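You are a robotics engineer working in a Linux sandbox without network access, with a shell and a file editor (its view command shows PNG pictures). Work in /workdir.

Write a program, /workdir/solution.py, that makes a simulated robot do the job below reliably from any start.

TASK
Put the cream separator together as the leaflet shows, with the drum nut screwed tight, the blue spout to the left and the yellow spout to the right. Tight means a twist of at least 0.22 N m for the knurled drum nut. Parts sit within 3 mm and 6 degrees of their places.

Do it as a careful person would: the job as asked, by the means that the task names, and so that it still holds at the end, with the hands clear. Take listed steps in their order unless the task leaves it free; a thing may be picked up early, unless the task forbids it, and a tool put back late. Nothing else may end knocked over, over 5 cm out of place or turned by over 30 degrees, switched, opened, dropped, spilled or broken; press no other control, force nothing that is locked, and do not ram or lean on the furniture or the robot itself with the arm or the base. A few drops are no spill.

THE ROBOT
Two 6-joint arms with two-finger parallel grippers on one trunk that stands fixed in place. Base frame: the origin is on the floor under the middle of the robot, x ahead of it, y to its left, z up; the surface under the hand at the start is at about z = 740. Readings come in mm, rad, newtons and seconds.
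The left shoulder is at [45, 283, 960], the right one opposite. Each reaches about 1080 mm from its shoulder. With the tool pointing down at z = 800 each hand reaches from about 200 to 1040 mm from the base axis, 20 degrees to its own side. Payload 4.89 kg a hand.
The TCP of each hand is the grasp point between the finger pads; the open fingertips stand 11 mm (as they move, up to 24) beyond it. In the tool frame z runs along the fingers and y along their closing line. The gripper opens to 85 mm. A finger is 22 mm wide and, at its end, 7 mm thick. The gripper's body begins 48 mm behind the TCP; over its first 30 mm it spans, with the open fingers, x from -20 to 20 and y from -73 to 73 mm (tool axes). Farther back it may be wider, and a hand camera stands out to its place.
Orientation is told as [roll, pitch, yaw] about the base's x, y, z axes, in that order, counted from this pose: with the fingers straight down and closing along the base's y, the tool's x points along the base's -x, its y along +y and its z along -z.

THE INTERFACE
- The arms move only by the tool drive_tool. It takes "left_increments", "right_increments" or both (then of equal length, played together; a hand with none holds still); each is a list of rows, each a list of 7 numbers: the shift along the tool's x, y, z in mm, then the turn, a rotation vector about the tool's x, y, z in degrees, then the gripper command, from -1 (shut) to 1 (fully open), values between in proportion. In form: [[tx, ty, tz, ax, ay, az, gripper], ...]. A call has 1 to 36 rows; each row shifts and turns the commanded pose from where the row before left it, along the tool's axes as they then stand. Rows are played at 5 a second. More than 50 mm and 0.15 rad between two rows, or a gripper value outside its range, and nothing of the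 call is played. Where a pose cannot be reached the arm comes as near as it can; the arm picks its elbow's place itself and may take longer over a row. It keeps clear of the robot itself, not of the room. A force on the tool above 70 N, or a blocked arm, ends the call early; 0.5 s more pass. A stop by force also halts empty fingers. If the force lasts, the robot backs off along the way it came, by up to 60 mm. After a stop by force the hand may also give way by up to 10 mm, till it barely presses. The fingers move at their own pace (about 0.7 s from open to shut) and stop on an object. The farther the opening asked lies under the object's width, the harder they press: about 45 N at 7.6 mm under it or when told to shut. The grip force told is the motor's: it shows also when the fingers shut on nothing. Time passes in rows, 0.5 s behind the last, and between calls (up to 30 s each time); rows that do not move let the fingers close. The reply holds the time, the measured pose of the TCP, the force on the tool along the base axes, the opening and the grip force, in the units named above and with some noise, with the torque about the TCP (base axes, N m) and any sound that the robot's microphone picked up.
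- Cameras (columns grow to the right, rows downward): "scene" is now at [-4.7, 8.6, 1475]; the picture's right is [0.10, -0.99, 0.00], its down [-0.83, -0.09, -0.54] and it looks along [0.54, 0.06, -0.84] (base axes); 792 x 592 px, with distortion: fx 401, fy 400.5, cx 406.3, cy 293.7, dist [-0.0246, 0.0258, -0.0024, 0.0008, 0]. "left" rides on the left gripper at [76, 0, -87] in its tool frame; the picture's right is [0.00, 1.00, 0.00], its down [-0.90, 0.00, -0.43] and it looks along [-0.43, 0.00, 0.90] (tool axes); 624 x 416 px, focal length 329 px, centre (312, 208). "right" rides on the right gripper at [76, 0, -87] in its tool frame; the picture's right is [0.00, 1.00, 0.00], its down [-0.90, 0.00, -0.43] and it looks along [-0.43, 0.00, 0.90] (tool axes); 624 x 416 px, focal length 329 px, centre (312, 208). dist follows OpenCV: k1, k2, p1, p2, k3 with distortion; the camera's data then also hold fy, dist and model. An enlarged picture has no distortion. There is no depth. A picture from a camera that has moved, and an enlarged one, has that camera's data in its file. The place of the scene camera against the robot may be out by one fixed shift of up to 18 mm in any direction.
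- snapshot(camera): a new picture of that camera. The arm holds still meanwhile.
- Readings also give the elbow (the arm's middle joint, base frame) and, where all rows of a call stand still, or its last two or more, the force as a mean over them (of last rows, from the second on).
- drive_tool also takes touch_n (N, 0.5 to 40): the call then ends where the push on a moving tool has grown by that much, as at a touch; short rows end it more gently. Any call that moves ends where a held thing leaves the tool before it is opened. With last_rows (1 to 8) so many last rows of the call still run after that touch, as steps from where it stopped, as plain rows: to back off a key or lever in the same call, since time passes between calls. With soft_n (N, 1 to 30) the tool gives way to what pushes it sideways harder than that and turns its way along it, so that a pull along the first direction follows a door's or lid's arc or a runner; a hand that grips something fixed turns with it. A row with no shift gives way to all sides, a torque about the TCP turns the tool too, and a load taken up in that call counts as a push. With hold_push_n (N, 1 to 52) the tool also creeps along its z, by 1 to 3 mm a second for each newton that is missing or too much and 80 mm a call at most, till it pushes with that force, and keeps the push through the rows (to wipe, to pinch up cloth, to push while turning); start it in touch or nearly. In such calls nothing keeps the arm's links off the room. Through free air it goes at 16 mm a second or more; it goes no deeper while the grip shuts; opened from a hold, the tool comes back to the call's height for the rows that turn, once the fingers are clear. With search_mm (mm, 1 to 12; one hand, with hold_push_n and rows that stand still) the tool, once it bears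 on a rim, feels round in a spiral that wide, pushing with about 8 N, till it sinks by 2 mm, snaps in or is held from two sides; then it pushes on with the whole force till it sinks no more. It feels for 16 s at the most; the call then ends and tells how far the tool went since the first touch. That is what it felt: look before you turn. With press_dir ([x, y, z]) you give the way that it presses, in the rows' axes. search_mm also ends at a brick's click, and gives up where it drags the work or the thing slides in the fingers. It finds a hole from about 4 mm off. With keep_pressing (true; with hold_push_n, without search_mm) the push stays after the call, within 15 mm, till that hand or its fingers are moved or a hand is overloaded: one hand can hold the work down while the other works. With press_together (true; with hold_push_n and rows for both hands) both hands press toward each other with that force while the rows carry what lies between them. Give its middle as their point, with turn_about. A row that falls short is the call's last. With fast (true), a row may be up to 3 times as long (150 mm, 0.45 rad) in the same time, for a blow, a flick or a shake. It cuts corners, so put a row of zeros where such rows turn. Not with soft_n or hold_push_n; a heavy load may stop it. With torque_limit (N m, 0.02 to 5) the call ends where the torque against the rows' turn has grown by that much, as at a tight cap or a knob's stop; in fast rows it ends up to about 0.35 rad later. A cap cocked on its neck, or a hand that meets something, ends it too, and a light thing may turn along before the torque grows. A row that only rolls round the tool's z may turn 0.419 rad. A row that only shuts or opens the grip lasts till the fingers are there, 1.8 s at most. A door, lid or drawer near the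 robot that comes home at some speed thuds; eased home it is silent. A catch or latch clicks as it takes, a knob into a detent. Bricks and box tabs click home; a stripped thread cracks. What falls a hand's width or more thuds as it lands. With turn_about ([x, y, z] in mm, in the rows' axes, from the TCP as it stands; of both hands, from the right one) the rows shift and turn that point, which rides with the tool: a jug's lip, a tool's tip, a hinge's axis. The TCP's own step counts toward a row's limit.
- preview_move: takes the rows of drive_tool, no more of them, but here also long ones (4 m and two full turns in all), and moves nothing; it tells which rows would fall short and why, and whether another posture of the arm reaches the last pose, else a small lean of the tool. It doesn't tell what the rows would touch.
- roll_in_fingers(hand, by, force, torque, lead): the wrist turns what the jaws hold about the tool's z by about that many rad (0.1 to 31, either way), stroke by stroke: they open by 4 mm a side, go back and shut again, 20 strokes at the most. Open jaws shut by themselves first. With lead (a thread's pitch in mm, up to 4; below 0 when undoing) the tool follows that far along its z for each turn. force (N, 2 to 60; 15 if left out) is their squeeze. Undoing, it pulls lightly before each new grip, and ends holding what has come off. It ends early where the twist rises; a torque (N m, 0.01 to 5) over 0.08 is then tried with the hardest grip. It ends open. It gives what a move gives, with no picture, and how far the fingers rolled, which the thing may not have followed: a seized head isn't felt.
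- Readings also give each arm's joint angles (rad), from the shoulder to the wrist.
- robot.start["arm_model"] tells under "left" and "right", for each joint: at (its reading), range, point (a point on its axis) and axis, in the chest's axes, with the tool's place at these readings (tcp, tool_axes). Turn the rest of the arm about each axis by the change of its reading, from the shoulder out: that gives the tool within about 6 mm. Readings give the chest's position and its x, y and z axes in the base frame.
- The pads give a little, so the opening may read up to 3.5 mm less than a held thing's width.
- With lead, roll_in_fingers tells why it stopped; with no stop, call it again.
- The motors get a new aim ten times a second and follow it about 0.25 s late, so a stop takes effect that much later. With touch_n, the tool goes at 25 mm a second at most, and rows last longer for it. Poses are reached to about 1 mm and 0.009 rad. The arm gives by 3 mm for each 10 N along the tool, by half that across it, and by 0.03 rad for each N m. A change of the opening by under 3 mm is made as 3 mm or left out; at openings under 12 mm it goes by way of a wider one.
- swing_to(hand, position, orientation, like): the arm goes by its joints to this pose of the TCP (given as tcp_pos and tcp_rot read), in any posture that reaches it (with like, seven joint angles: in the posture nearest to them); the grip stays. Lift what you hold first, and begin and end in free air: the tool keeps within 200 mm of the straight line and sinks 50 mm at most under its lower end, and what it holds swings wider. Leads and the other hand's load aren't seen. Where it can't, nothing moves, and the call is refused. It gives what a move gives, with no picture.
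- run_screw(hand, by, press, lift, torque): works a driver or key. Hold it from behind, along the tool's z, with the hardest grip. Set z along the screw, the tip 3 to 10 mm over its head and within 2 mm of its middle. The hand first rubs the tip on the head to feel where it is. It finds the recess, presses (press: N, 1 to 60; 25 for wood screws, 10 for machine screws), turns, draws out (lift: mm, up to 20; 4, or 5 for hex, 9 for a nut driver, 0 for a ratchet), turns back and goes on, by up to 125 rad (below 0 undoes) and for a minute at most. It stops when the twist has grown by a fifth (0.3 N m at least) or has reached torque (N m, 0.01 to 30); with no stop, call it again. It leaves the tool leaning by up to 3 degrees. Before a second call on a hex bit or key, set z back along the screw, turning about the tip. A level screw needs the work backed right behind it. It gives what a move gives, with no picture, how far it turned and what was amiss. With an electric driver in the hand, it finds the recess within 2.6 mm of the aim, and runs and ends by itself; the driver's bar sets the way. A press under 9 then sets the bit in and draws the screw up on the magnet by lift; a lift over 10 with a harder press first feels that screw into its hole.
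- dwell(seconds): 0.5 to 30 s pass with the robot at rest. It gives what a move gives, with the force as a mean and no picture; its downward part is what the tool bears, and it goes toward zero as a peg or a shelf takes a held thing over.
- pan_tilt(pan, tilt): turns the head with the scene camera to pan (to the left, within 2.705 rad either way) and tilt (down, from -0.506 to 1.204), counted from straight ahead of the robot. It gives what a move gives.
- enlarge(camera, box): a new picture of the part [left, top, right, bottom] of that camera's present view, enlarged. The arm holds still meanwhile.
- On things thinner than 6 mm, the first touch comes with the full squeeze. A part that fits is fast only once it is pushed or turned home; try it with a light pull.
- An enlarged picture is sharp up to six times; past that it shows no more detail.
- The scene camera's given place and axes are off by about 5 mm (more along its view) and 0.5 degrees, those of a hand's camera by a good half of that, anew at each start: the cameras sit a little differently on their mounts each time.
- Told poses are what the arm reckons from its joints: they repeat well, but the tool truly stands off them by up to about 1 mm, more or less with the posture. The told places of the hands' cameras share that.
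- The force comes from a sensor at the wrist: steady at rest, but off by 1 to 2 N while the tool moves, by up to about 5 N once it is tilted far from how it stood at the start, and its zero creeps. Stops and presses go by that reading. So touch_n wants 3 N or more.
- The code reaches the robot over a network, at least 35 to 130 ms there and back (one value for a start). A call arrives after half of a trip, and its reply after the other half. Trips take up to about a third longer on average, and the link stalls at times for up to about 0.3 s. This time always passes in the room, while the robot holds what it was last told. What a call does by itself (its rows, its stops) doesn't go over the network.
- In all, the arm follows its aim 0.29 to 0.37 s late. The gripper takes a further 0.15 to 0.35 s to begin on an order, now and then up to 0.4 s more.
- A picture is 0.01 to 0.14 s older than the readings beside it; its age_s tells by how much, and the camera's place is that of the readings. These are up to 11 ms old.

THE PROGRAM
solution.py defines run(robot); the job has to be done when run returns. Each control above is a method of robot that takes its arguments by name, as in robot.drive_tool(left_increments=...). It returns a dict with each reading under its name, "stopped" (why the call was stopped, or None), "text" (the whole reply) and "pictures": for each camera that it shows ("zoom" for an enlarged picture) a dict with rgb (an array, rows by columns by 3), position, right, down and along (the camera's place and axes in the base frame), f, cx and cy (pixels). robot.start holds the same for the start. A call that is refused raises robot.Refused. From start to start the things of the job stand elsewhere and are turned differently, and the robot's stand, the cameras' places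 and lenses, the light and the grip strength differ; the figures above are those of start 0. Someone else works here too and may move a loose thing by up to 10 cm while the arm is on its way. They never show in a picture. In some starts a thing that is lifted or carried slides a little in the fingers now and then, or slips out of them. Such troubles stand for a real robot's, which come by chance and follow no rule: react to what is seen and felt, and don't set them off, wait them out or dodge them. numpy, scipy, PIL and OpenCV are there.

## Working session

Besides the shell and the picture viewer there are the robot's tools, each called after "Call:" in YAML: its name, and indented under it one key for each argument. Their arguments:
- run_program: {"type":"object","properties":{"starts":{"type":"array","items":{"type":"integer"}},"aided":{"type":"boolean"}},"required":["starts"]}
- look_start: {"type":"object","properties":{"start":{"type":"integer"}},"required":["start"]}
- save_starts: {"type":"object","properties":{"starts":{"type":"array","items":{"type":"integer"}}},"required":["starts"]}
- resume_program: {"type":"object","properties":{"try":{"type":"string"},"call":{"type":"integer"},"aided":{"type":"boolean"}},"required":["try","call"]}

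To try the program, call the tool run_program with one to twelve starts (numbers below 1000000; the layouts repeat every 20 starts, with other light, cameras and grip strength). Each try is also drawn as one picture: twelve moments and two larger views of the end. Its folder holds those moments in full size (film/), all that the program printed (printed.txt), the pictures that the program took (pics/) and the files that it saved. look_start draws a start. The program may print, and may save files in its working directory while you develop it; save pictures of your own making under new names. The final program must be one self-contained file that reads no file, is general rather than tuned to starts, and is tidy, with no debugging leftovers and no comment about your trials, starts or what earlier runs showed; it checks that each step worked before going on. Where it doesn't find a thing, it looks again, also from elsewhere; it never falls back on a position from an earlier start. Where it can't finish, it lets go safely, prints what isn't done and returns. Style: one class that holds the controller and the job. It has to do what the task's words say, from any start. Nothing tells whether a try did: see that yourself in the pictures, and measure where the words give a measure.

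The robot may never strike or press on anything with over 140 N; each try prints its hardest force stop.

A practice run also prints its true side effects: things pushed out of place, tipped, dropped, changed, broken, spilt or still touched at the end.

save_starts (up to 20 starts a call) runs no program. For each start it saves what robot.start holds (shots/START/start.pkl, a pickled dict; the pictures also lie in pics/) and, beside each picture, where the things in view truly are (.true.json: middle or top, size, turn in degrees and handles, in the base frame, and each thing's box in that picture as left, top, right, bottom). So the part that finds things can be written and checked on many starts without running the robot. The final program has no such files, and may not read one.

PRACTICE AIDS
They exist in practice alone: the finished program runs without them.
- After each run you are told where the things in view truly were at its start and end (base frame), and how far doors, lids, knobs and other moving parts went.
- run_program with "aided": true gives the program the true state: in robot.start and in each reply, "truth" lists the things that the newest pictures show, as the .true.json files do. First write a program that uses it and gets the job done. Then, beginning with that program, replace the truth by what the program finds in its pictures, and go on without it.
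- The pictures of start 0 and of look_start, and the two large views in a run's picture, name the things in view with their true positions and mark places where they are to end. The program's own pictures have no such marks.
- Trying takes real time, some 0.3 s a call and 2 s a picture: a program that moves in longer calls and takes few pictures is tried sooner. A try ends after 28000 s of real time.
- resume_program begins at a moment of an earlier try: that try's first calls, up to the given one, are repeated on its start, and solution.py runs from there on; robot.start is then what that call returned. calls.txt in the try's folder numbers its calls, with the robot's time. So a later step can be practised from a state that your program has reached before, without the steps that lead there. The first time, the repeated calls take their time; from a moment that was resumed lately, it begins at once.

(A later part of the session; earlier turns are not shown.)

```bash
cd /workdir && cat src/g_job.py
```

```text
    # ------------------------------------------------------------------ handling

    def holding(self):
        width = self.hold.width
        return abs(self.state[self.hand + '_width'] - width) < min(3.5, width / 2)

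    def choose(self, name):
        """Plans the next grip: the part for it, the way, and whether that leads to the seat."""
        things = sorted((t for t in self.loose if t.name == name), key=self.off_axis)
        if not things:
            raise RuntimeError(f'the {name} was not found')
        middle = self.middle(things[0])
        self.keep_out = middle[:2], 0
        for thing in things:
            if way := self.plan_seating(thing):
                return thing, way, True
        for thing in things:
            if way := self.lean(thing.rot) > 25 and self.plan_shift(thing, 25):
                return thing, way, False
        # A part that is moved only to make room has to go well farther off.
        near = [t for t in self.loose if t.name != name and self.distance(t, middle) < 130]
        for thing in things + sorted(near, key=lambda t: self.distance(t, middle))[:3]:
            self.keep_out = middle[:2], np.linalg.norm(self.middle(thing) - middle) + 80
            if way := self.plan_shift(thing, -15):
                return thing, way, False
        raise RuntimeError(f'there is no room to take the {name}')

    def take(self, name):
        """Picks a part up to seat it; where needed it first rights it or makes room for it."""
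        for _ in range(10):
            thing, way, to_seat = self.choose(name)
            if self.pick(thing, way):
                if to_seat:
                    return
                self.set_down()
        raise RuntimeError(f'the {name} could not be gripped')

    def pick(self, thing, way):
        """Looks at a part from close by and lifts it. If that fails, it finds out where it is."""
        hand = self.hand
        self.travel(hand, *self.approach(thing, way)[0], way.hold.opening)
        seen = self.locate(thing)
        if seen is None:
            self.search(thing)
            return False
        changed = np.linalg.norm(seen.pos - thing.pos) > 7
        thing.pos, thing.rot = seen.pos, seen.rot
        if changed:
            return False
        if not self.clasp(thing, way):
            self.missed.append(way.rot)
            self.search(thing)
            return False
        self.missed = []
        self.forget(thing)
        if thing.name == 'nut' and self.astray(thing):
            self.unscrew()
        self.move({hand: self.escape(self.aim[hand], way, 25)}, 15)
        return True

    def clasp(self, thing, way):
        """Goes down on a part and grips it; comes back up if it isn't between the fingers."""
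        hand, poses = self.hand, self.approach(thing, way)
        pos, rot = poses[-1]
        self.hold = way.hold
        self.move({hand: poses[1:3]}, 30)
        touched = self.feel(hand, pos, rot, gentle=6)
        if self.pose(hand)[0][2] < pos[2] + 2.5:
            if touched:
                self.move({hand: [(self.aim[hand][0] + 0.7 * UP, rot)]})
            held = self.in_tool(thing, self.pose(hand))
            if self.gauge(held, NEAR).match > 0.35:
                self.grip(hand, 0)
                if self.holding():
                    held.pos[1] = way.hold.pos[1]
                    self.load = held
                    return True
                self.grip(hand, way.hold.opening)
        self.move({hand: poses[2::-1]}, 30)
        return False

    def gauge(self, held, *plays):
        """A part's pose in the tool frame from a picture, with as many plays as it takes."""
        view = self.look_at(self.carried(held, self.pose(self.hand)), 8)
        tips = view.tool[0] + self.tip(self.hold.width) * view.tool[1][:, 2], view.tool[1]
        best = Record(**vars(self.carried(held, view.tool)), match=-1)
        for play in plays:
            seen = self.fit(held.name, [view], best.pos, best.rot, play, tips, not self.hold.usual)
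            best = seen if seen.match > best.match + 0.05 else best
            if best.match > 0.85:
                break
        # The base always shows a notch, a spout its tube only on the camera's side of the hand.
        marked = held.name == 'base' or 'spout' in held.name and held.rot[0, 0] > 0
        rot = self.aligned(best, view, 15) if marked and self.hold.usual else None
        if rot is not None and self.between(rot, best.rot) > 1.2:
            best.rot = rot
        return Record(**vars(self.in_tool(best, view.tool)), match=best.match)

    def lower(self):
        """Carries the held part over the separator and feels it down onto its seat."""
        hand, name, hold = self.hand, self.load.name, self.hold
        firm = (1, 0.6, 1, 0, 0, 0) if hold.usual and not hold.side else (1.5, 1, 1.5, 2.5, 2.5, 2)
        slid = np.add(firm, (2, 0, 3, 1, 4, 0))
        rise = self.top() + 16 - self.seats(name)[0].pos[2]
        release = self.onto_seat(hand, self.load, hold, self.yaw(self.aim[hand][1]))
        if release is None:
            raise RuntimeError(f'there is no room to seat the {name}')
        pos, rot = release
        self.travel(hand, pos + rise * UP, rot)
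        for twist in (0, 0, 1.5, -1.5, 3, -3) if name == 'base' else (0, 0, 0):
            held = self.gauge(self.load, firm, slid, slid + (0, 0, 5, 0, 0, 0), slid)
            if not self.holding() or held.match < 0.3:
                raise RuntimeError(f'the {name} has slipped')
            self.load = held
            pos, rot = min((self.holding_at(held, seat) for seat in self.seats(name)),
                           key=lambda pose: abs(self.yaw(pose[1]) - self.yaw(rot)))
            rot = self.turn('z', twist) @ rot
            self.move({hand: [(pos + (rise - 8) * UP, rot)]})
            # The palm meets the spindle before the lowest discs are down; they slide the rest.
            end = max(pos[2], self.top() - 48) if name == 'disc' else pos[2]
            touched = self.feel(hand, np.r_[pos[:2], end - 7], rot, gentle=16,
                                soft_n=2.5 + self.lean(rot @ TOOL_DOWN) / 8)
            spare = {'seal': 7, 'nut': NUT_TRAVEL + 2}.get(name, 3)
            if not self.holding() or touched and self.pose(hand)[0][2] < end + spare:
                return
            self.move({hand: [(pos + rise * UP, rot)]}, 15)
        raise RuntimeError(f'the {name} does not go onto its seat')

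    def roll(self, **arguments):
        stopped = self.call('roll_in_fingers', hand=self.hand, force=15, **arguments)['stopped']
        self.aim[self.hand] = self.pose(self.hand)
        return stopped or ''

    def unwind(self):
        """Brings a wrist that has rolled round to the back toward the front again."""
        joints, (pos, rot) = self.state[self.hand + '_joint angles'], self.aim[self.hand]
        yaw = SIDE[self.hand] * np.degrees(joints[6] - joints[0])
        if abs(yaw) > 140:
            angles = -np.sign(yaw) * np.arange(8, 90, 8)
            self.drive({self.hand: [(pos, self.turn('z', angle) @ rot) for angle in angles]})

    def over_seat(self):
        """How high the held part is over its seat."""
        part = self.carried(self.load, self.pose(self.hand))
        return part.pos[2] - self.seats(part.name)[0].pos[2]

    def tighten(self):
        """Screws the nut down until it resists with the torque asked."""
        if self.holding() and self.over_seat() < NUT_TRAVEL / 2:
            # Upside down, the nut slides over the thread. It is turned over on the table.
            pos, rot = self.aim[self.hand]
            self.move({self.hand: [(pos + 35 * UP, rot)]}, 15)
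            self.set_down()
            self.loose[-1] = self.overturned(self.loose[-1])
            raise RuntimeError('the nut is upside down')
        for _ in range(4):
            stopped = self.roll(by=9.0, torque=NUT_TORQUE, lead=2.0)
            if stopped:
                break
        self.tight = 'torque asked' in stopped
        self.unwind()

    def weight(self):
        return -self.call('dwell', seconds=0.5)[self.hand + '_wrist_force'][2]

    def unscrew(self):
        """Turns the nut to the top of its thread without a pull, and tries whether it is free."""
        hand, self.tight = self.hand, False
        foot, travel = self.aim[hand][0], max(NUT_TRAVEL - self.over_seat(), 0)
        for stroke in range(8):
            pos = foot + min(0.9 * stroke, travel) * UP
            self.grip(hand, self.hold.release)
            self.move({hand: [(pos, self.tool(-80))]})
            tare = self.weight()
            self.grip(hand, 0)
            self.move({hand: [(pos + 0.9 * UP, self.tool(80))]})
        self.move({hand: [(pos + 6 * UP, self.tool(80))]})
        if self.weight() > tare + 3.3 or not self.holding():
            self.move({hand: [(pos, self.tool(80))]})
            self.let_go()
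            raise RuntimeError('the nut does not come off')

    def let_go(self):
        """Opens the fingers and draws them out and up."""
        hand, part = self.hand, self.carried(self.load, self.aim[self.hand])
        self.load = None
        if 'spout' in part.name:
            # A spout is freed of the hand's push first, so that it settles by its own weight.
            self.move({hand: [(self.aim[hand][0] + 1.5 * UP, self.aim[hand][1])]})
        self.grip(hand, self.hold.release)
        pos, rot = self.aim[hand]
        out = rot @ self.hold.entry
        slow = self.path(self.aim[hand], [(pos + out * 10 / np.linalg.norm(out), rot)], 5)
        pos = pos + out
        height = max(self.top(), part.pos[2] + max(self.size(part.name)), pos[2] - 20) + 40
        self.move({hand: slow + [(pos, rot), (np.r_[pos[:2], height], rot)]}, 25)

    def set_down(self):
        """Leaves the held part on a free spot of the table."""
        hand = self.hand
        release = self.onto_table(hand, self.load, self.hold, self.yaw(self.aim[hand][1]))
        if release is None:
            raise RuntimeError(f'there is no room to put the {self.load.name} down')
        pos, rot = release
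        self.travel(hand, pos + 25 * UP, rot)
        self.feel(hand, pos - 6 * UP, rot, gentle=16)
        part = self.carried(self.load, self.pose(hand))
        self.let_go()
        if self.lean(part.rot) < 70:
            part.pos[2], part.rot = TABLE, self.turn('z', self.heading(part.rot))
        self.loose.append(part)

    def empty_hand(self):
        """Ends a grip safely, wherever it stands."""
        if self.load and self.holding():
            try:
                if not self.landing(self.hold):
                    raise RuntimeError(f'the {self.load.name} cannot be stood on the table')
                self.set_down()
            except RuntimeError:
                if self.load and self.holding():
                    pos, rot = self.aim[self.hand]
                    self.feel(self.hand, np.r_[pos[:2], TABLE], rot)
        if self.load:
            self.let_go()

    # ------------------------------------------------------------------ checking

    def inspect(self, name, yaw):
        """A part's pose on the separator, from a picture taken above it, or None."""
        seat = self.seats(name)[0]
        radius, height = self.size(name)
        above = max(self.top(), seat.pos[2] + height) + 40 + 1.1 * radius
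        self.use(self.hand)
        self.travel(self.hand, np.r_[seat.pos[:2], above], self.tool(yaw), 85)
        view = self.look_at(seat, 12)
        close = (1.5, 1.5, 1.5, 1.5, 1.5, 0)
        seen = self.fit(name, [view], seat.pos, seat.rot, close)
        wide = self.fit(name, [view], seat.pos + 3 * UP, seat.rot, (4, 4, 5, 6, 6, 0),
                        windows=(6.0, 4.0, 2.0, 1.2, 0.8))
        seen = wide if wide.match > seen.match + 0.08 else seen
        least = SEATS[name].shows
        if name == self.stack[-1].name:
            below = self.fit(name, [view], seat.pos - DISC_PITCH * UP, LEVEL, close)
            least = max(least, below.match)
        steel = PARTS[name].tints[0][2] == 'steel'
        if seen.match * (1 if steel else self.likeness(name, view, seen.pos, seen.rot)) < least:
            return None
        askew = 0
        if PARTS[name].bar:
            rot = self.aligned(seen, view)
            seen.rot = seen.rot if rot is None else rot
            period = 180 if name == 'base' else 360
            askew = 90 if rot is None else self.between(rot, seat.rot, period)
        off, seen.off = seen.pos - seat.pos, seen.pos[:2] - self.axis[self.hand]
        seen.seated = (np.hypot(*off[:2]) < (5 if name == 'float' else 2.7) and abs(off[2]) < 2.7
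                       and askew < 3.5 and self.lean(seen.rot) < SEATS[name].lean
                       and (name != 'nut' or self.tight))
        return seen

    def confirm(self, name):
        """Looks for a part on its seat, also from other sides, and notes it if it is there."""
        first = 0 if 'spout' in name else np.clip(self.yaw(self.aim[self.hand][1]), -45, 45)
        sightings = []
        for yaw in (first, first + 70, first - 70):
            seen = self.inspect(name, yaw)
            if seen and seen.seated and all(seen.match > s.match - 0.1 for s in sightings):
                seen.pos[2] = self.seats(name)[0].pos[2]
                self.stack.append(seen)
                return True
            sightings += [seen] if seen else []
        if len(sightings) > 1:
            self.loose.append(max(sightings, key=lambda seen: seen.match))
        return False

    # ------------------------------------------------------------------ the job

    def face_motor(self):
        """Turns the motor's label to the front, pushing its lugs round with open fingers."""
        hand, motor = self.hand, self.stack[0]
        for _ in range(8):
            # The lugs look the same after half a turn, so one push goes a sixth at the most.
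            facing = self.heading(motor.rot)
            angle = np.clip(self.wrap(-90 - facing), -60, 60)
            if abs(angle) < 3.5:
                return
            sense = np.sign(angle)
            sweep = angle + 17 * sense
            first = self.wrap(facing + 90 - 35 * sense + sweep / 2, 180) - sweep / 2
            pos = motor.pos + (SEATS['base'].height + 0.7 + self.tip(73)) * UP
            self.travel(hand, pos + 50 * UP, self.tool(first), 73)
            self.feel(hand, pos, self.tool(first), gentle=8)
            seen = self.fit('motor', [self.look(hand)], motor.pos, LEVEL, (1.5, 1.5, 1, 0, 0, 0))
            if seen.match > 0.3 and self.pose(hand)[0][2] < pos[2] + 3:
                pos = np.r_[pos[:2], self.aim[hand][0][2]]
                yaws = np.linspace(first, first + sweep, int(abs(sweep) / 2.3) + 2)
                self.drive({hand: [(pos, self.tool(yaw)) for yaw in yaws]}, touch_n=35)
                self.move({hand: [(pos, self.turn('z', -12 * sense) @ self.aim[hand][1])]})
                facing += angle
            self.move({hand: [(pos + 50 * UP, self.aim[hand][1])]}, 20)
            self.measure_motor(facing)
        raise RuntimeError('the motor could not be turned to the front')

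    def prepare(self):
        """Finds the motor and the parts, and turns the motor to the front."""
        for shift in SURVEY_SHIFTS:
            try:
                self.take_stock(self.find_motor(shift))
                return self.face_motor()
            except RuntimeError as error:
                print(f'Trouble: {error}.')
        raise RuntimeError('the motor could not be made ready')

    def install(self, name):
        """Fits a part and checks that it sits in its place."""
        self.take(name)
        self.lower()
        if name == 'nut':
            self.tighten()
        self.let_go()
        if not self.confirm(name):
            raise RuntimeError(f'the {name} is not on its seat')

    def recover(self):
        """After a mishap, finds out anew where the parts are and how far the separator stands."""
        self.empty_hand()
        built, self.mistaken = len(self.stack), []
        self.take_stock()
        if len(self.stack) > built or any(map(self.astray, self.loose)):
            return
        if built == 1:
            self.measure_motor(self.heading(self.stack[0].rot))
            self.face_motor()
        elif not self.confirm(self.stack.pop().name):
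            self.take_stock()

    def build(self):
        """Fits all parts in the leaflet's order; what goes wrong is put right and tried again."""
        self.prepare()
        mishaps = []
        while self.to_fit():
            try:
                if mishaps and not mishaps[-1].mended:
                    self.recover()
                    mishaps[-1].mended = True
                else:
                    self.install(self.to_fit()[0])
            except RuntimeError as error:
                print(f'Trouble: {error}.')
                mishaps.append(Record(step=len(self.stack), mended=False))
                if sum(mishap.step == len(self.stack) for mishap in mishaps) > 8:
                    raise

    def assemble(self):
        try:
            self.build()
            print('The separator is assembled.')
        except Exception as error:
            print(f'Stopped: {error}. Not fitted: {", ".join(self.to_fit())}.')
        try:
            self.empty_hand()
            for hand in SIDE:
                self.park(hand)
        except RuntimeError as error:
            print(f'The hands could not be drawn back: {error}.')


def run(robot):
    SeparatorJob(robot).assemble()
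```

```bash
cd /workdir && diff -r src_v5 src; cat dev/verify.py; cat dev/dry.sh; cat dev/build.sh; cat dev/x_reaim.py
```

```text
diff -r src_v5/a_head.py src/a_head.py
130c130
<                    others=[(35.6, 4, 5.5)], leans=[0, 15, 30, 45]),
---
>                    others=[(35.6, 4, 5.5), (34.7, 6, 7)], leans=[0, 15, 30, 45]),
146c146
<                     others=[(0, 20, 12.8), (0, 7, 44)], leans=[0, 15, 30, 45]),
---
>                     others=[(0, 20, 12.8), (0, 7, 44)], leans=[0, 15, 30, 45, 90]),
150c150
<                       others=[(0, 90, 22), (0, 62, 9.8)], leans=[0]),
---
>                       others=[(0, 90, 22), (0, 62, 9.8), (0, 42, 9.8)], leans=[0, 90]),
diff -r src_v5/b_motion.py src/b_motion.py
15a16
>         self.keep_out = (np.zeros(2), 0)
diff -r src_v5/e_look.py src/e_look.py
191a192
>         seen.pos[2] += max(TABLE - self.bottom(seen), 0)
diff -r src_v5/f_plan.py src/f_plan.py
146a147,148
>         crowded, radius = self.keep_out
>         spots = spots[np.linalg.norm(spots[:, :2] - crowded, axis=1) >= radius]
157,158c159,161
<             poses = [(pos, rot), (pos + rot @ hold.entry, rot), (pos + 60 * UP, rot)]
<             loaded = self.sweep(hand, poses[::2], hold.width, held)
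---
>             out = pos + rot @ hold.entry
>             poses = [(p, rot) for p in (pos, pos + 60 * UP, out, out - 65 * hold.usual * rot[:, 2])]
>             loaded = self.sweep(hand, poses[:2], hold.width, held)
193,194c196,197
<     def plan_shift(self, thing):
<         """A way to move a part to a free spot that leaves it more upright, or None."""
---
>     def plan_shift(self, thing, gain):
>         """A way to move a part to a free spot that takes at least gain off its lean, or None."""
198c201
<             if landing and landing[0] < max(self.lean(thing.rot) - 25, 1):
---
>             if landing and landing[0] < max(self.lean(thing.rot) - gain, 1):
202d204
< 
diff -r src_v5/g_job.py src/g_job.py
6a7,27
>     def choose(self, name):
>         """Plans the next grip: the part for it, the way, and whether that leads to the seat."""
>         things = sorted((t for t in self.loose if t.name == name), key=self.off_axis)
>         if not things:
>             raise RuntimeError(f'the {name} was not found')
>         middle = self.middle(things[0])
>         self.keep_out = middle[:2], 0
>         for thing in things:
>             if way := self.plan_seating(thing):
>                 return thing, way, True
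>         for thing in things:
>             if way := self.lean(thing.rot) > 25 and self.plan_shift(thing, 25):
>                 return thing, way, False
>         # A part that is moved only to make room has to go well farther off.
>         near = [t for t in self.loose if t.name != name and self.distance(t, middle) < 130]
>         for thing in things + sorted(near, key=lambda t: self.distance(t, middle))[:3]:
>             self.keep_out = middle[:2], np.linalg.norm(self.middle(thing) - middle) + 80
>             if way := self.plan_shift(thing, -15):
>                 return thing, way, False
>         raise RuntimeError(f'there is no room to take the {name}')
> 
10,24c31
<             things = sorted((t for t in self.loose if t.name == name), key=self.off_axis)
<             if not things:
<                 raise RuntimeError(f'the {name} was not found')
<             middle = self.middle(things[0])
<             nearest = sorted(self.loose, key=lambda other: self.distance(other, middle))
<             blocking = [other for other in nearest
<                         if other.name != name and self.distance(other, middle) < 130][:2]
<             options = ([(thing, self.plan_seating) for thing in things]
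<                        + [(thing, self.plan_shift) for thing in things + blocking])
<             for thing, planner in options:
<                 way = planner(thing)
<                 if way:
<                     break
<             else:
<                 raise RuntimeError(f'there is no room to take the {name}')
---
>             thing, way, to_seat = self.choose(name)
26c33
<                 if planner == self.plan_seating:
---
>                 if to_seat:
289,291c296,298
<                 yaws = np.r_[np.linspace(first, first + sweep, int(abs(sweep) / 5) + 2),
<                              first + sweep - 5 * sense * np.arange(4)]
<                 self.drive({hand: [(pos, self.tool(yaw)) for yaw in yaws]})
---
>                 yaws = np.linspace(first, first + sweep, int(abs(sweep) / 2.3) + 2)
>                 self.drive({hand: [(pos, self.tool(yaw)) for yaw in yaws]}, touch_n=35)
>                 self.move({hand: [(pos, self.turn('z', -12 * sense) @ self.aim[hand][1])]})
"""verify.py RUN: montage of end views and of the check pictures of each try"""
import sys,glob,os,re
from PIL import Image,ImageDraw
run=sys.argv[1]; dirs=sorted(glob.glob(f'runs/{run}_start*'))
W,H=400,300
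ends=Image.new('RGB',(W*4,H*((len(dirs)+3)//4)))
for i,d in enumerate(dirs):
    im=Image.open(d+'/film.png').crop((52,600,588,1000)).resize((W,H)); ImageDraw.Draw(im).text((4,4),d[-4:],fill='white')
    ends.paste(im,(i%4*W,i//4*H))
ends.save(f'/tmp/ends_{run}.png')
w,h=198,132
rows=[]
for d in dirs:
    calls=[l.split() for l in open(d+'/calls.txt') if l[0].isdigit()]
    shots=[int(c[0]) for c in calls if c[3] in('snapshot','enlarge')]
    kinds={int(c[0]):c[3] for c in calls}
    files=sorted(f for f in glob.glob(d+'/pics/*.png') if not os.path.basename(f).startswith('000'))
    assert len(files)==len(shots),(d,len(files),len(shots))
    roll=max(n for n,k in kinds.items() if k=='roll_in_fingers')
    # a check picture follows a run of drive calls that began with a release, and precedes a preview or the parking
    checks=[(n,f) for n,f in zip(shots,files) if kinds[n]=='enlarge' and (kinds.get(n+1)=='preview_move' or n==shots[-1] or kinds.get(n+2)=='preview_move' and kinds.get(n+1)=='drive_tool' and kinds.get(n-2)=='drive_tool' and kinds.get(n-3)=='drive_tool')]
    before=[f for n,f in checks if n<roll][-2:]; after=[f for n,f in checks if n>roll]
    rows.append((d,before+after[:1]+after[-4:]))
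sheet=Image.new('RGB',(w*7,h*len(rows)))
for r,(d,fs) in enumerate(rows):
    for c,f in enumerate(fs):
        im=Image.open(f).convert('RGB').resize((w,h)); ImageDraw.Draw(im).text((2,2),d[-4:],fill='white'); sheet.paste(im,(c*w,r*h))
sheet.save(f'/tmp/checks_{run}.png')
cd /workdir; export OMP_NUM_THREADS=1 OPENBLAS_NUM_THREADS=1
run(){ for spec in "$@"; do set -- $spec; timeout 250 python3 dev/t49.py $P "${1/_/ }" 4 30 $2 2>&1 | cut -c1-170; done; }
run "base 0" "base 90" "seal 0" "disc 0" "disc 117" "parting_disc 117" "hood 90" "blue_spout 0" > /tmp/a.txt &
run "nut 0" "nut 90" "chamber 123" "float 0" "float 90" "stopper 90" "hood 0" "yellow_spout 0" > /tmp/b.txt; wait; cat /tmp/a.txt /tmp/b.txt
#!/bin/bash
# build.sh final | dev [state.pkl [recover]]   (EXTRA=file appends an experiment)
cd /workdir
cat src/a_head.py src/b_motion.py <(echo) src/c_vision.py <(echo) src/d_scene.py <(echo) src/e_look.py src/f_plan.py src/g_job.py | awk 'NF==0{b++;next}{n=(b>0)?((($0~/^(class|def) /))?2:1):0; for(i=0;i<n;i++)print ""; b=0; print}' > solution.py
if [ "$1" = dev ]; then
  cat dev/trace.py $EXTRA >> solution.py
  if [ -n "$2" ]; then echo "RESUME='$(base64 -w0 $2)'" >> solution.py; else echo "RESUME=None" >> solution.py; fi
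  echo "RECOVER='$3'" >> solution.py
fi
python3 -m py_compile solution.py && wc -l solution.py
_old_restore=Traced.restore
def _restore(self):
    _old_restore(self)
    self.aim={h:self.pose(h) for h in SIDE}
    self.opening={h:float(np.clip(self.state[h+'_width'],17,85)) for h in SIDE}
    self.missed=[]; self.load=None
Traced.restore=_restore
```

```bash
cd /workdir && sed -i "s/roll=max(n for n,k in kinds.items() if k=='roll_in_fingers')/roll=max([n for n,k in kinds.items() if k=='roll_in_fingers'] or [0])/" dev/verify.py && python3 dev/verify.py 049 && ls -la /tmp/ends_049.png /tmp/checks_049.png
```

```text
-rw-r--r-- 1 agent agent 1889402 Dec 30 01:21 /tmp/checks_049.png
-rw-r--r-- 1 agent agent 1242832 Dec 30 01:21 /tmp/ends_049.png
```

```bash
cd /workdir && cat src/e_look.py
```

```text
    # ------------------------------------------------------------------ looking

    def look(self, hand, target=None, radius=0.0):
        """A hand's view, enlarged round a point if one is given."""
        if self.state['clock'] > TIME_ALLOWED:
            raise TimeoutError('the search for a way on takes too long')
        pos, rot = self.pose(hand)
        if target is None:
            picture = self.call('snapshot', camera=hand)['pictures'][hand]
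        else:
            local = ((target - pos) @ rot - CAMERA_PLACE) @ CAMERA_AXES
            scale = self.robot.start['pictures'][hand]['f'] / local[2]
            half = int(np.clip(radius * scale / 2, 18, PICTURE[1] / 4)) * np.array([3, 2])
            middle = np.clip(np.round(PICTURE / 2 + local[:2] * scale), half, PICTURE - half)
            box = np.r_[middle - half, middle + half].astype(int).tolist()
            picture = self.call('enlarge', camera=hand, box=box)['pictures']['zoom']
        return self.make_view(hand, picture, pos, self.state[hand + '_width'])

    def look_at(self, thing, margin):
        radius, height = self.size(thing.name)
        if 'spout' in thing.name:
            radius = PARTS[thing.name].bar[-1][0]
        return self.look(self.hand, self.middle(thing), max(radius, 0.45 * height) * 1.1 + margin)

    def visit(self, target, distance, yaw=0.0, tilt=0.0, aside=0.0):
        """Aims the working hand's camera at a point, from farther if need be. Tells if it could."""
        hand, rot = self.hand, self.tool(yaw, tilt)
        self.use(hand)
        for extra in (0, 40, 80, 130):
            pose = target - rot @ (CAMERA_PLACE + CAMERA_AXES @ [aside, 0, distance + extra]), rot
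            if (self.clearance(hand, [pose], 85, self.stack + self.loose) > 10
                    and self.reachable(hand, [pose])):
                self.travel(hand, *pose, 85)
                return True
        return False

    def top(self):
        """The height of the separator as far as it is built."""
        return max((t.pos[2] + self.size(t.name)[1] for t in self.stack), default=TABLE)

    def to_fit(self):
        return ORDER[max(len(self.stack) - 1, 0):]

    def missing(self):
        """The names of the parts that are neither fitted nor found."""
        return list((Counter(self.to_fit()) - Counter(t.name for t in self.loose)).elements())

    def overhead(self):
        """A height at which a hand clears everything, also a part that sits astray."""
        return max(1070, self.top() + self.size(self.to_fit()[0])[1] + 60)

    def survey(self, shift):
        """Views of the whole table, taken by both hands from above."""
        height = self.overhead()
        self.move({hand: [(np.r_[pos[:2], height], rot)] for hand, (pos, rot) in self.aim.items()})
        self.opening = {hand: 85.0 for hand in SIDE}
        views = []
        for x, y in ((430, 210), (690, 210), (690, -50), (430, -50)):
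            self.move({hand: [(np.array([x - abs(shift) / 2, y + shift + 270 * side, height]),
                               self.tool(0, -20))] for hand, side in SIDE.items()})
            views += [self.look(hand) for hand in SIDE]
        return views

    def calibrate_hand(self, hand):
        """Calibrates a hand's camera on the motor. Gives the views and the motor's place."""
        self.use(hand)
        motor, views = self.stack[0], []
        rim = motor.pos + self.size('motor')[1] * UP
        for stand in STANDS:
            if len(views) < 4 and self.visit(rim, *stand):
                views.append(self.look(hand, rim, 85))
        if len(views) < 3 or not self.visit(rim, 140):
            raise RuntimeError(f'the {hand} hand does not reach the motor')
        views.append(self.look(hand, rim, 85))
        self.offsets[hand], place, misfit = self.calibrate(views, motor.pos)
        if misfit > 0.3:
            raise RuntimeError('the pictures of the motor disagree')
        self.axis[hand] = self.fit('motor', views[-1:], place, LEVEL, NEAR).pos[:2]
        return views, place

    def find_motor(self, shift):
        """Finds the table, the leaflet and the motor, and calibrates. Gives the survey's views."""
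        self.offsets = {hand: np.zeros(6) for hand in SIDE}
        self.loose = []
        views = self.survey(shift)
        for hand in SIDE:
            self.cloth[hand] = self.table_colour([view for view in views if view.hand == hand])
        self.stack = self.identify(views, ['motor'], [])
        if not self.stack:
            raise RuntimeError('the motor was not found')
        self.edges_of_table = self.trace_table(views)
        self.leaflet = self.trace_leaflet(views)
        (left, place), (right, other) = [self.calibrate_hand(hand) for hand in SIDE]
        motor = self.stack[0]
        motor.pos, motor.off = (place + other) / 2, np.zeros(2)
        turns = [rot for rot in (self.aligned(motor, v) for v in left + right) if rot is not None]
        if not turns or np.linalg.norm(place - other) > 4:
            raise RuntimeError('the motor could not be measured')
        for view in views:
            self.mount(view, self.offsets[view.hand])
        motor.rot = min(turns, key=lambda rot: sum(self.between(rot, turn, 180) for turn in turns))
        motor.rot = self.label_side(motor, views + left + right)
        return views

    def measure_motor(self, facing):
        """Looks anew where the empty motor stands; facing is about where it should face."""
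        hand, motor = self.hand, self.stack[0]
        for distance, reach in ((340, 125), (140, 12)):
            rim = motor.pos + self.size('motor')[1] * UP
            self.visit(rim, distance)
            view = self.look(hand, rim, 75 + reach)
            places = self.candidates('motor', view, motor.pos, LEVEL, reach, distance / 300)
            motor.pos = places[0][1]
        seen = self.fit('motor', [view], motor.pos, LEVEL, NEAR)
        rot = self.aligned(seen, view)
        if rot is None or seen.match < 0.4:
            raise RuntimeError('the motor is lost')
        moved = seen.pos[:2] - self.axis[hand]
        self.axis = {side: axis + moved for side, axis in self.axis.items()}
        motor.pos = np.r_[self.axis[hand], TABLE]
        motor.rot = self.turn('z', facing + self.wrap(self.heading(rot) - facing, 180))

    def take_stock(self, views=None):
        """Finds all parts that are still to be fitted, looking again for any that it misses."""
        self.loose = [thing for thing in self.loose if not self.standing(thing)]
        for shift in SURVEY_SHIFTS:
            views = views or self.survey(shift)
            self.leaflet = self.trace_leaflet(views)
            found = self.identify(views, self.missing(), self.stack + self.loose)
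            self.loose += found
            for thing in found:
                if thing.match < 1:
                    self.verify(thing)
            self.board = self.board or [thing.pos[:2] for thing in self.loose
                                        if thing.name in ('seal', 'stopper')]
            if self.to_fit()[0] in self.missing():
                self.confirm(self.to_fit()[0])
            for name in self.missing():
                spots = [*self.suspects(name, views)]
                spots += [np.r_[self.stack[0].pos[:2], self.top() - down] for down in (0, 75)]
                any(self.examine(name, spot + 0.7 * min(self.size(name)) * UP) for spot in spots)
            if self.leaflet and not self.missing():
                break
            views = None

    def verify(self, thing):
        """Takes a closer look at a doubtful find, and forgets it if it is not what it seemed."""
        self.hand = self.hand_for(thing.pos)
        if self.visit(self.middle(thing), 190) and not self.locate(thing):
            self.forget(thing)
            self.mistaken.append(thing)

    @staticmethod
    def hand_for(point):
        return 'left' if point[1] > 40 else 'right'

    def examine(self, name, point):
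        """Looks from several sides for a part that lies anyhow near a point; notes it if found."""
        self.hand = self.hand_for(point)
        views = []
        for yaw, tilt in ((0, -20), (-70, 5), (70, 5), (0, 5), (-120, 0), (120, 0), (0, 25)):
            if len(views) < 3 and self.visit(point, 230, yaw, tilt):
                views.append(self.look(self.hand, point, 0.6 * max(self.size(name)) + 55))
        seen = self.recognise(name, views, point) if len(views) > 1 else None
        self.loose += [seen] if seen else []
        return seen is not None

    def standing(self, thing):
        """Whether a part stands upright in one of its usual ways."""
        rests = PARTS[thing.name].rests
        return self.lean(thing.rot) < 3 and any(abs(thing.pos[2] - TABLE - r) < 2 for r in rests)

    def locate(self, thing):
        """A loose part's pose from a close picture, or None if it isn't there."""
        if thing.name == 'nut' and self.lean(thing.rot) > 170:
            seen = self.locate(self.overturned(thing))
            return seen and self.overturned(seen)
        name, view = thing.name, self.look_at(thing, 15)
        if self.standing(thing):
            fits = []
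            for rest in PARTS[name].rests:
                pos = np.r_[thing.pos[:2], TABLE + rest]
                pos = self.candidates(name, view, pos, LEVEL, 16, 0.5)[0][1]
                fits.append(self.fit(name, [view], pos, self.turn('z', self.heading(thing.rot)),
                                     (2, 2, 0.5, 0, 0, 0)))
            seen = max(fits, key=lambda fit: fit.match)
        else:
            seen = self.fit(name, [view], thing.pos, thing.rot, (2.5, 2.5, 0.7, 1.2, 1.2, 1.2),
                            (self.middle(thing), LEVEL), self.lean(thing.rot) > 25)
        if seen.match < 0.45:
            return None
        seen.pos[2] += max(TABLE - self.bottom(seen), 0)
        if PARTS[name].bar and self.lean(seen.rot) < 25:
            rot = self.aligned(seen, view)
            if rot is not None and (name == 'base' or self.between(rot, thing.rot) < 8):
                seen.rot = rot
        return seen

    def between(self, rot, other, period=360):
        return abs(self.wrap(self.heading(rot) - self.heading(other), period))

    def forget(self, thing):
        self.loose = [other for other in self.loose if other is not thing]

    def search(self, thing):
        """Looks for a part that is not as it seemed: nearby, closely, then all over the table."""
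        self.forget(thing)
        self.visit(thing.pos * [1, 1, 0] + TABLE * UP, self.overhead() - 650, 0, -15)
        found = self.identify([self.look(self.hand)], [thing.name], self.stack + self.loose)
        if found and 8 < np.linalg.norm(found[0].pos - thing.pos) < 150:
            self.loose += found
        elif not self.examine(thing.name, self.middle(thing)):
            self.mistaken.append(thing)
            self.take_stock()
```

View /tmp/ends_049.png

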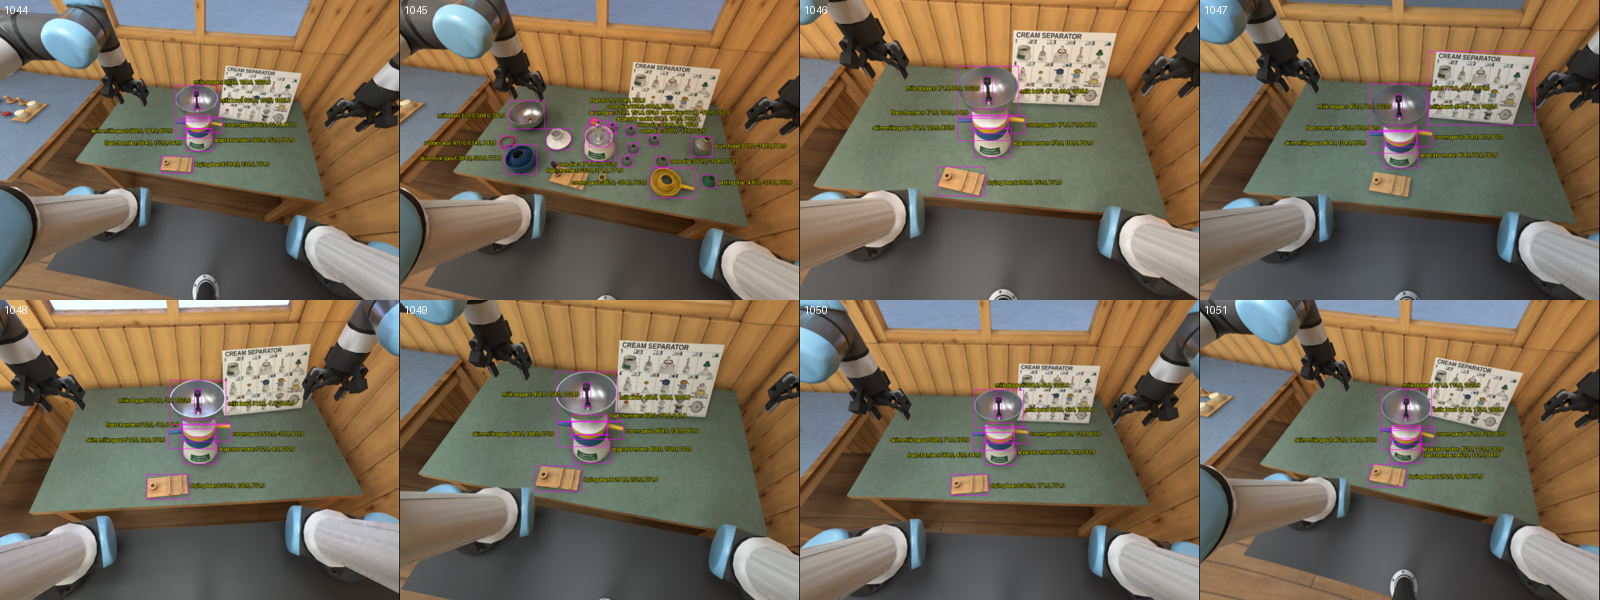

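View /tmp/checks_049.png

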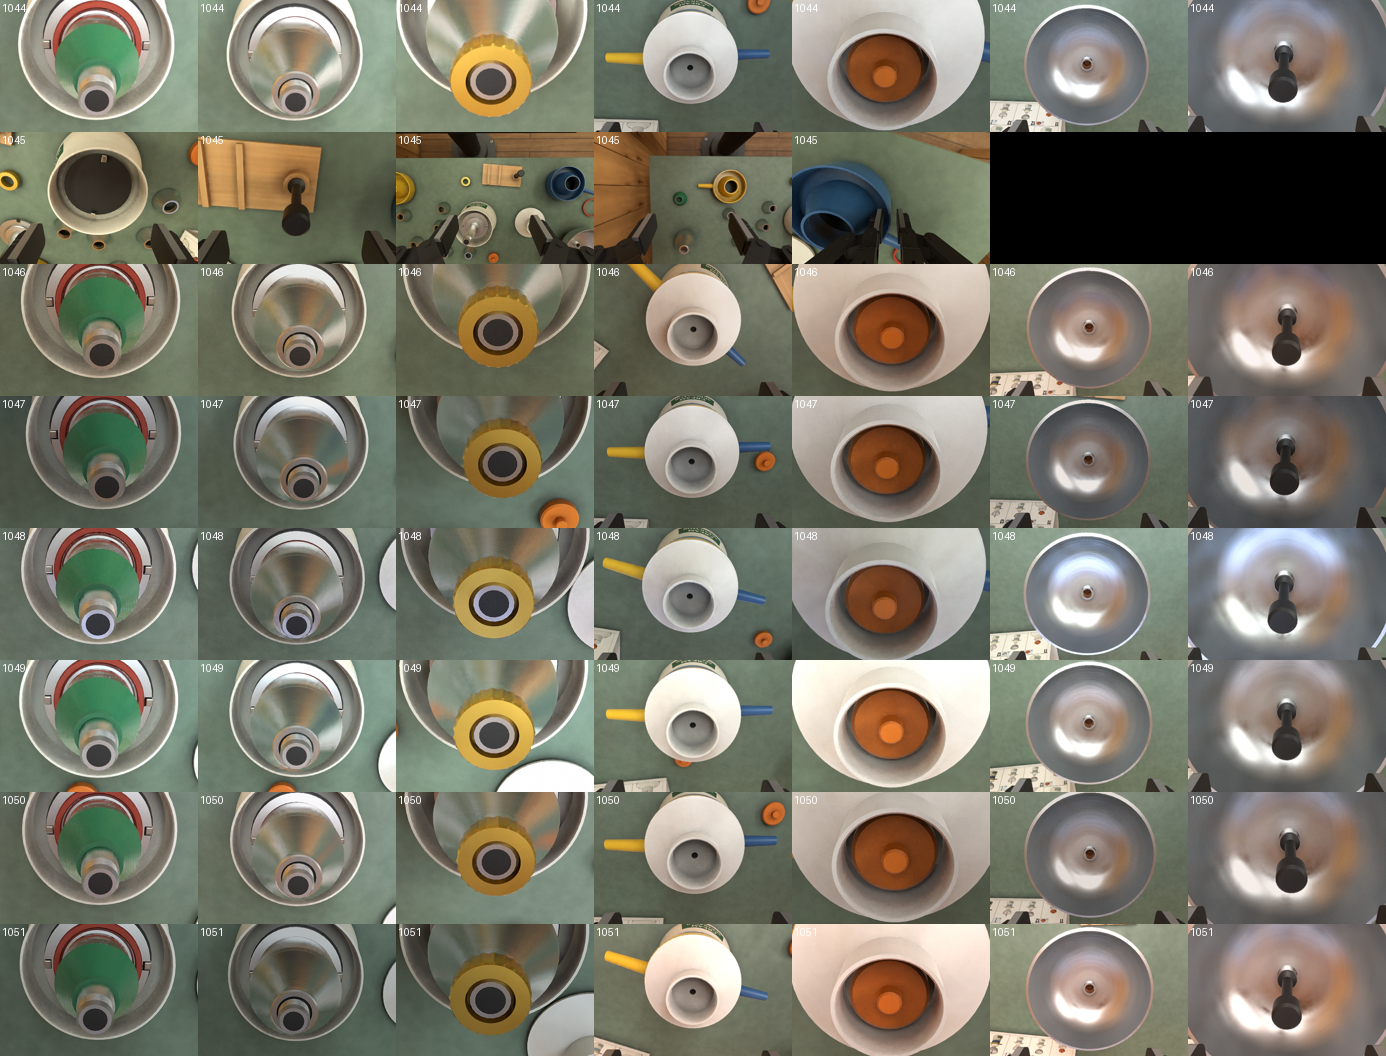

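```bash
cd /workdir && cat dev/trace.py && dev/build.sh dev
```

```text
# ---- development tracing (not part of the final program)
import pickle as _pk, time as _tm, traceback as _tb
from PIL import Image as _Im
np.set_printoptions(suppress=True, precision=1, linewidth=200)
_NM={'separator motor':'motor','drum base':'base','rubber seal':'seal','cone disc':'disc','parting disc':'parting disc','drum hood':'hood','skim milk spout':'blue spout','cream spout':'yellow spout','float chamber':'chamber','float':'float','milk bowl':'bowl','milk stopper':'stopper','knurled drum nut':'nut'}
def _f(x):
    if isinstance(x,Record) and hasattr(x,'hold'): return f"<way yaw{SeparatorJob.yaw(x.rot):.0f} lean{SeparatorJob.lean(x.rot@TOOL_DOWN):.0f} hold t{x.hold.tilt} w{x.hold.width} {'usual' if x.hold.usual else x.hold.pos} out{np.linalg.norm(x.out):.0f}>"
    if isinstance(x,Record) and hasattr(x,'pos'):
        s=f"<{x.name} {np.round(x.pos,1)} h{SeparatorJob.heading(x.rot):.1f} l{SeparatorJob.lean(x.rot):.1f}"
        return s+(f" m{x.match:.2f}>" if hasattr(x,'match') else '>')
    if isinstance(x,Record): return '<view>'
    if isinstance(x,(list,tuple)): return '['+', '.join(map(_f,x))+']' if not(len(x) and isinstance(x[0],Record) and hasattr(x[0],'image')) else '<views>'
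    if isinstance(x,np.ndarray) and x.shape==(3,3): return f'R(yaw{SeparatorJob.yaw(x):.0f} lean{SeparatorJob.lean(x@TOOL_DOWN):.0f})'
    if isinstance(x,np.ndarray): return str(np.round(x,1))
    if isinstance(x,float): return f'{x:.2f}'
    return str(x)[:70]
class Traced(SeparatorJob):
    n=0; pics=0; ctx=[]; truth=None; last_pic=None
    def build(self):
        try: SeparatorJob.build(self)
        except Exception as e:
            if not isinstance(e,(RuntimeError,TimeoutError)) and 'end of exp' not in str(e): _tb.print_exc(file=__import__('sys').stdout)
            raise
    def say(self,*a):
        line=' '.join([f"[{self.state['clock']:.0f}s c{self.n}]",*map(str,a)])
        open('log.txt','a').write(line+'\n')
        if any(k in line for k in('heard','  search','set_down','] end')) or 'STOP' in line and 'torque asked' not in line: print(line[:120])
    def call(self,control,**k):
        r=super().call(control,**k); self.n+=1
        if r.get('truth') is not None: self.truth=r['truth']
        if control!='preview_move':
            heard=[l for l in r['text'].split('\n') if l.startswith('heard')]
            if heard: self.say('   ',heard)
            if r.get('stopped') and 'as was asked' not in r['stopped']: self.say('   STOP',r['stopped'][:150])
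        elif 'every row is in reach' not in r: self.say('   preview',r['text'][:200].replace('\n',' '))
        if control=='roll_in_fingers': self.say('   roll',r.get('fingers rolled'),r.get('strokes'),self.pose(k['hand'])[0],'yaw',round(self.yaw(self.pose(k['hand'])[1])),np.round(self.state[k['hand']+'_joint angles'],2))
        return r
    def make_view(self,hand,picture,tcp,width):
        self.pics+=1; tag=f"v{self.pics:03d}_{self.ctx[-1] if self.ctx else ''}".replace(' ','-'); self.last_pic=tag
        p={k:v for k,v in picture.items() if k!='rgb'}
        p.update(hand=hand,tcp=(tcp,self.pose(hand)[1]),width=width,truth=self.truth,offsets=self.offsets[hand],cloth=self.cloth,load=self.load and vars(self.load),stack=[vars(t) for t in self.stack],loose=[vars(t) for t in self.loose],table=self.edges_of_table,leaflet=self.leaflet,board=self.board)
        _pk.dump(p,open(tag+'.pkl','wb')); _Im.fromarray(picture['rgb']).save(tag+'.png')
        return super().make_view(hand,picture,tcp,width)
    def true(self,thing):
        c=[t for t in self.truth or [] if _NM.get(t['name'])==thing.name]
        if not c: return ''
        mid=thing.pos+thing.rot@[29*('spout' in thing.name),0,self.size(thing.name)[1]/2]
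        t=min(c,key=lambda t:np.linalg.norm(np.array(t['centre'])-mid))
        return f"| true-est {np.round(np.array(t['centre'])-mid,1)} yaw{t['yaw']} tilt{t['tilt']}"
    def save_state(self):
        d={k:v for k,v in vars(self).items() if k not in('robot','state','truth') and not callable(v)}
        def plain(v):
            if isinstance(v,Record): return {'__rec':{k:plain(x) for k,x in vars(v).items()}}
            if isinstance(v,list): return [plain(x) for x in v]
            return v
        _pk.dump({k:plain(v) for k,v in d.items()},open(f'state_c{self.n:04d}.pkl','wb'))
    def feel(self,hand,pos,rot,*a,**k):
        r=super().feel(hand,pos,rot,*a,**k)
        self.say('  feel','touch' if r else 'free',f"at {self.pose(hand)[0]} vs goal {self.pose(hand)[0]-pos} F{self.state[hand+'_wrist_force']} w{self.state[hand+'_width']}")
        return r
    def restore(self):
        def rec(v):
            if isinstance(v,dict) and '__rec' in v: return Record(**{k:rec(x) for k,x in v['__rec'].items()})
            if isinstance(v,list): return [rec(x) for x in v]
            return v
        import base64
        vars(self).update({k:rec(v) for k,v in _pk.loads(base64.b64decode(RESUME)).items()})
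        self.robot.start.setdefault('pictures',{})
        for h in SIDE: self.robot.start['pictures'].setdefault(h,{'f':self.__dict__.get('f0',{}).get(h,328.6)})
def _wrap(name):
    def method(self,*a,**k):
        what=next((x.name if isinstance(x,Record) else x for x in a if isinstance(x,Record) and hasattr(x,'name') or isinstance(x,str) and x in PARTS),self.load.name if self.load else '')
        if name in('install','recover'): self.say('=====',name,what); self.save_state()
        self.ctx.append(name+'_'+what); t=_tm.process_time()
        try: r=getattr(SeparatorJob,name)(self,*a,**k)
        except Exception as e:
            if not hasattr(e,'told'): self.say(name,'RAISED',repr(e)[:200]); e.told=1
            raise
        finally: self.ctx.pop()
        extra=''
        if name in('locate','inspect','recognise'): extra=(self.true(r) if r else '')+' '+str(self.last_pic)+(' NOTSEATED' if name=='inspect' and not(r and r.seated) else '')
        if name=='gauge':
            before=a[0]; extra=f'm{r.match:.2f} d_in_tool {np.round(r.pos-before.pos,1)} {np.round(np.degrees(Rotation.from_matrix(r.rot@before.rot.T).as_rotvec()),1)} '+self.true(self.carried(r,self.pose(self.hand)))+' '+self.last_pic
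            self.say('  gauge',extra); return r
        if name=='locate': a=()
        if name.startswith('plan'): extra=self.hand
        if name=='take_stock': extra=' '.join(f'{t.name[:4]}({t.pos[0]:.0f},{t.pos[1]:.0f}){getattr(t,"match",0):.2f}' for t in self.loose)+f' leaflet {np.array(self.leaflet)} table {np.array(self.edges_of_table)}'; a=()
        if name in('find_motor','face_motor','measure_motor'): extra=_f(self.stack[0])+self.true(self.stack[0])+str(self.axis)
        if name not in('install','take','survey','recover'): self.say(' ',name,_f(list(a)) if a else '','->',_f(r),extra,f'cpu{_tm.process_time()-t:.1f}' if _tm.process_time()-t>2 else '')
        return r
    setattr(Traced,name,method)
for _n in 'install recover take plan_seating plan_shift locate search gauge inspect grip find_motor take_stock face_motor survey calibrate set_down measure_motor examine recognise verify'.split(): _wrap(_n)
def run(robot):
    if 'left_tcp_pos' not in robot.start: robot.start.update(robot.dwell(seconds=0.5))
    job=Traced(robot)
    try:
        if RESUME: job.restore(); job.prepare=(job.recover if RECOVER else lambda: None)
        else: job.f0={h:robot.start['pictures'][h]['f'] for h in SIDE}
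        job.assemble()
    except Exception: _tb.print_exc(file=__import__('sys').stdout)
    job.say('end')
1865 solution.py
```

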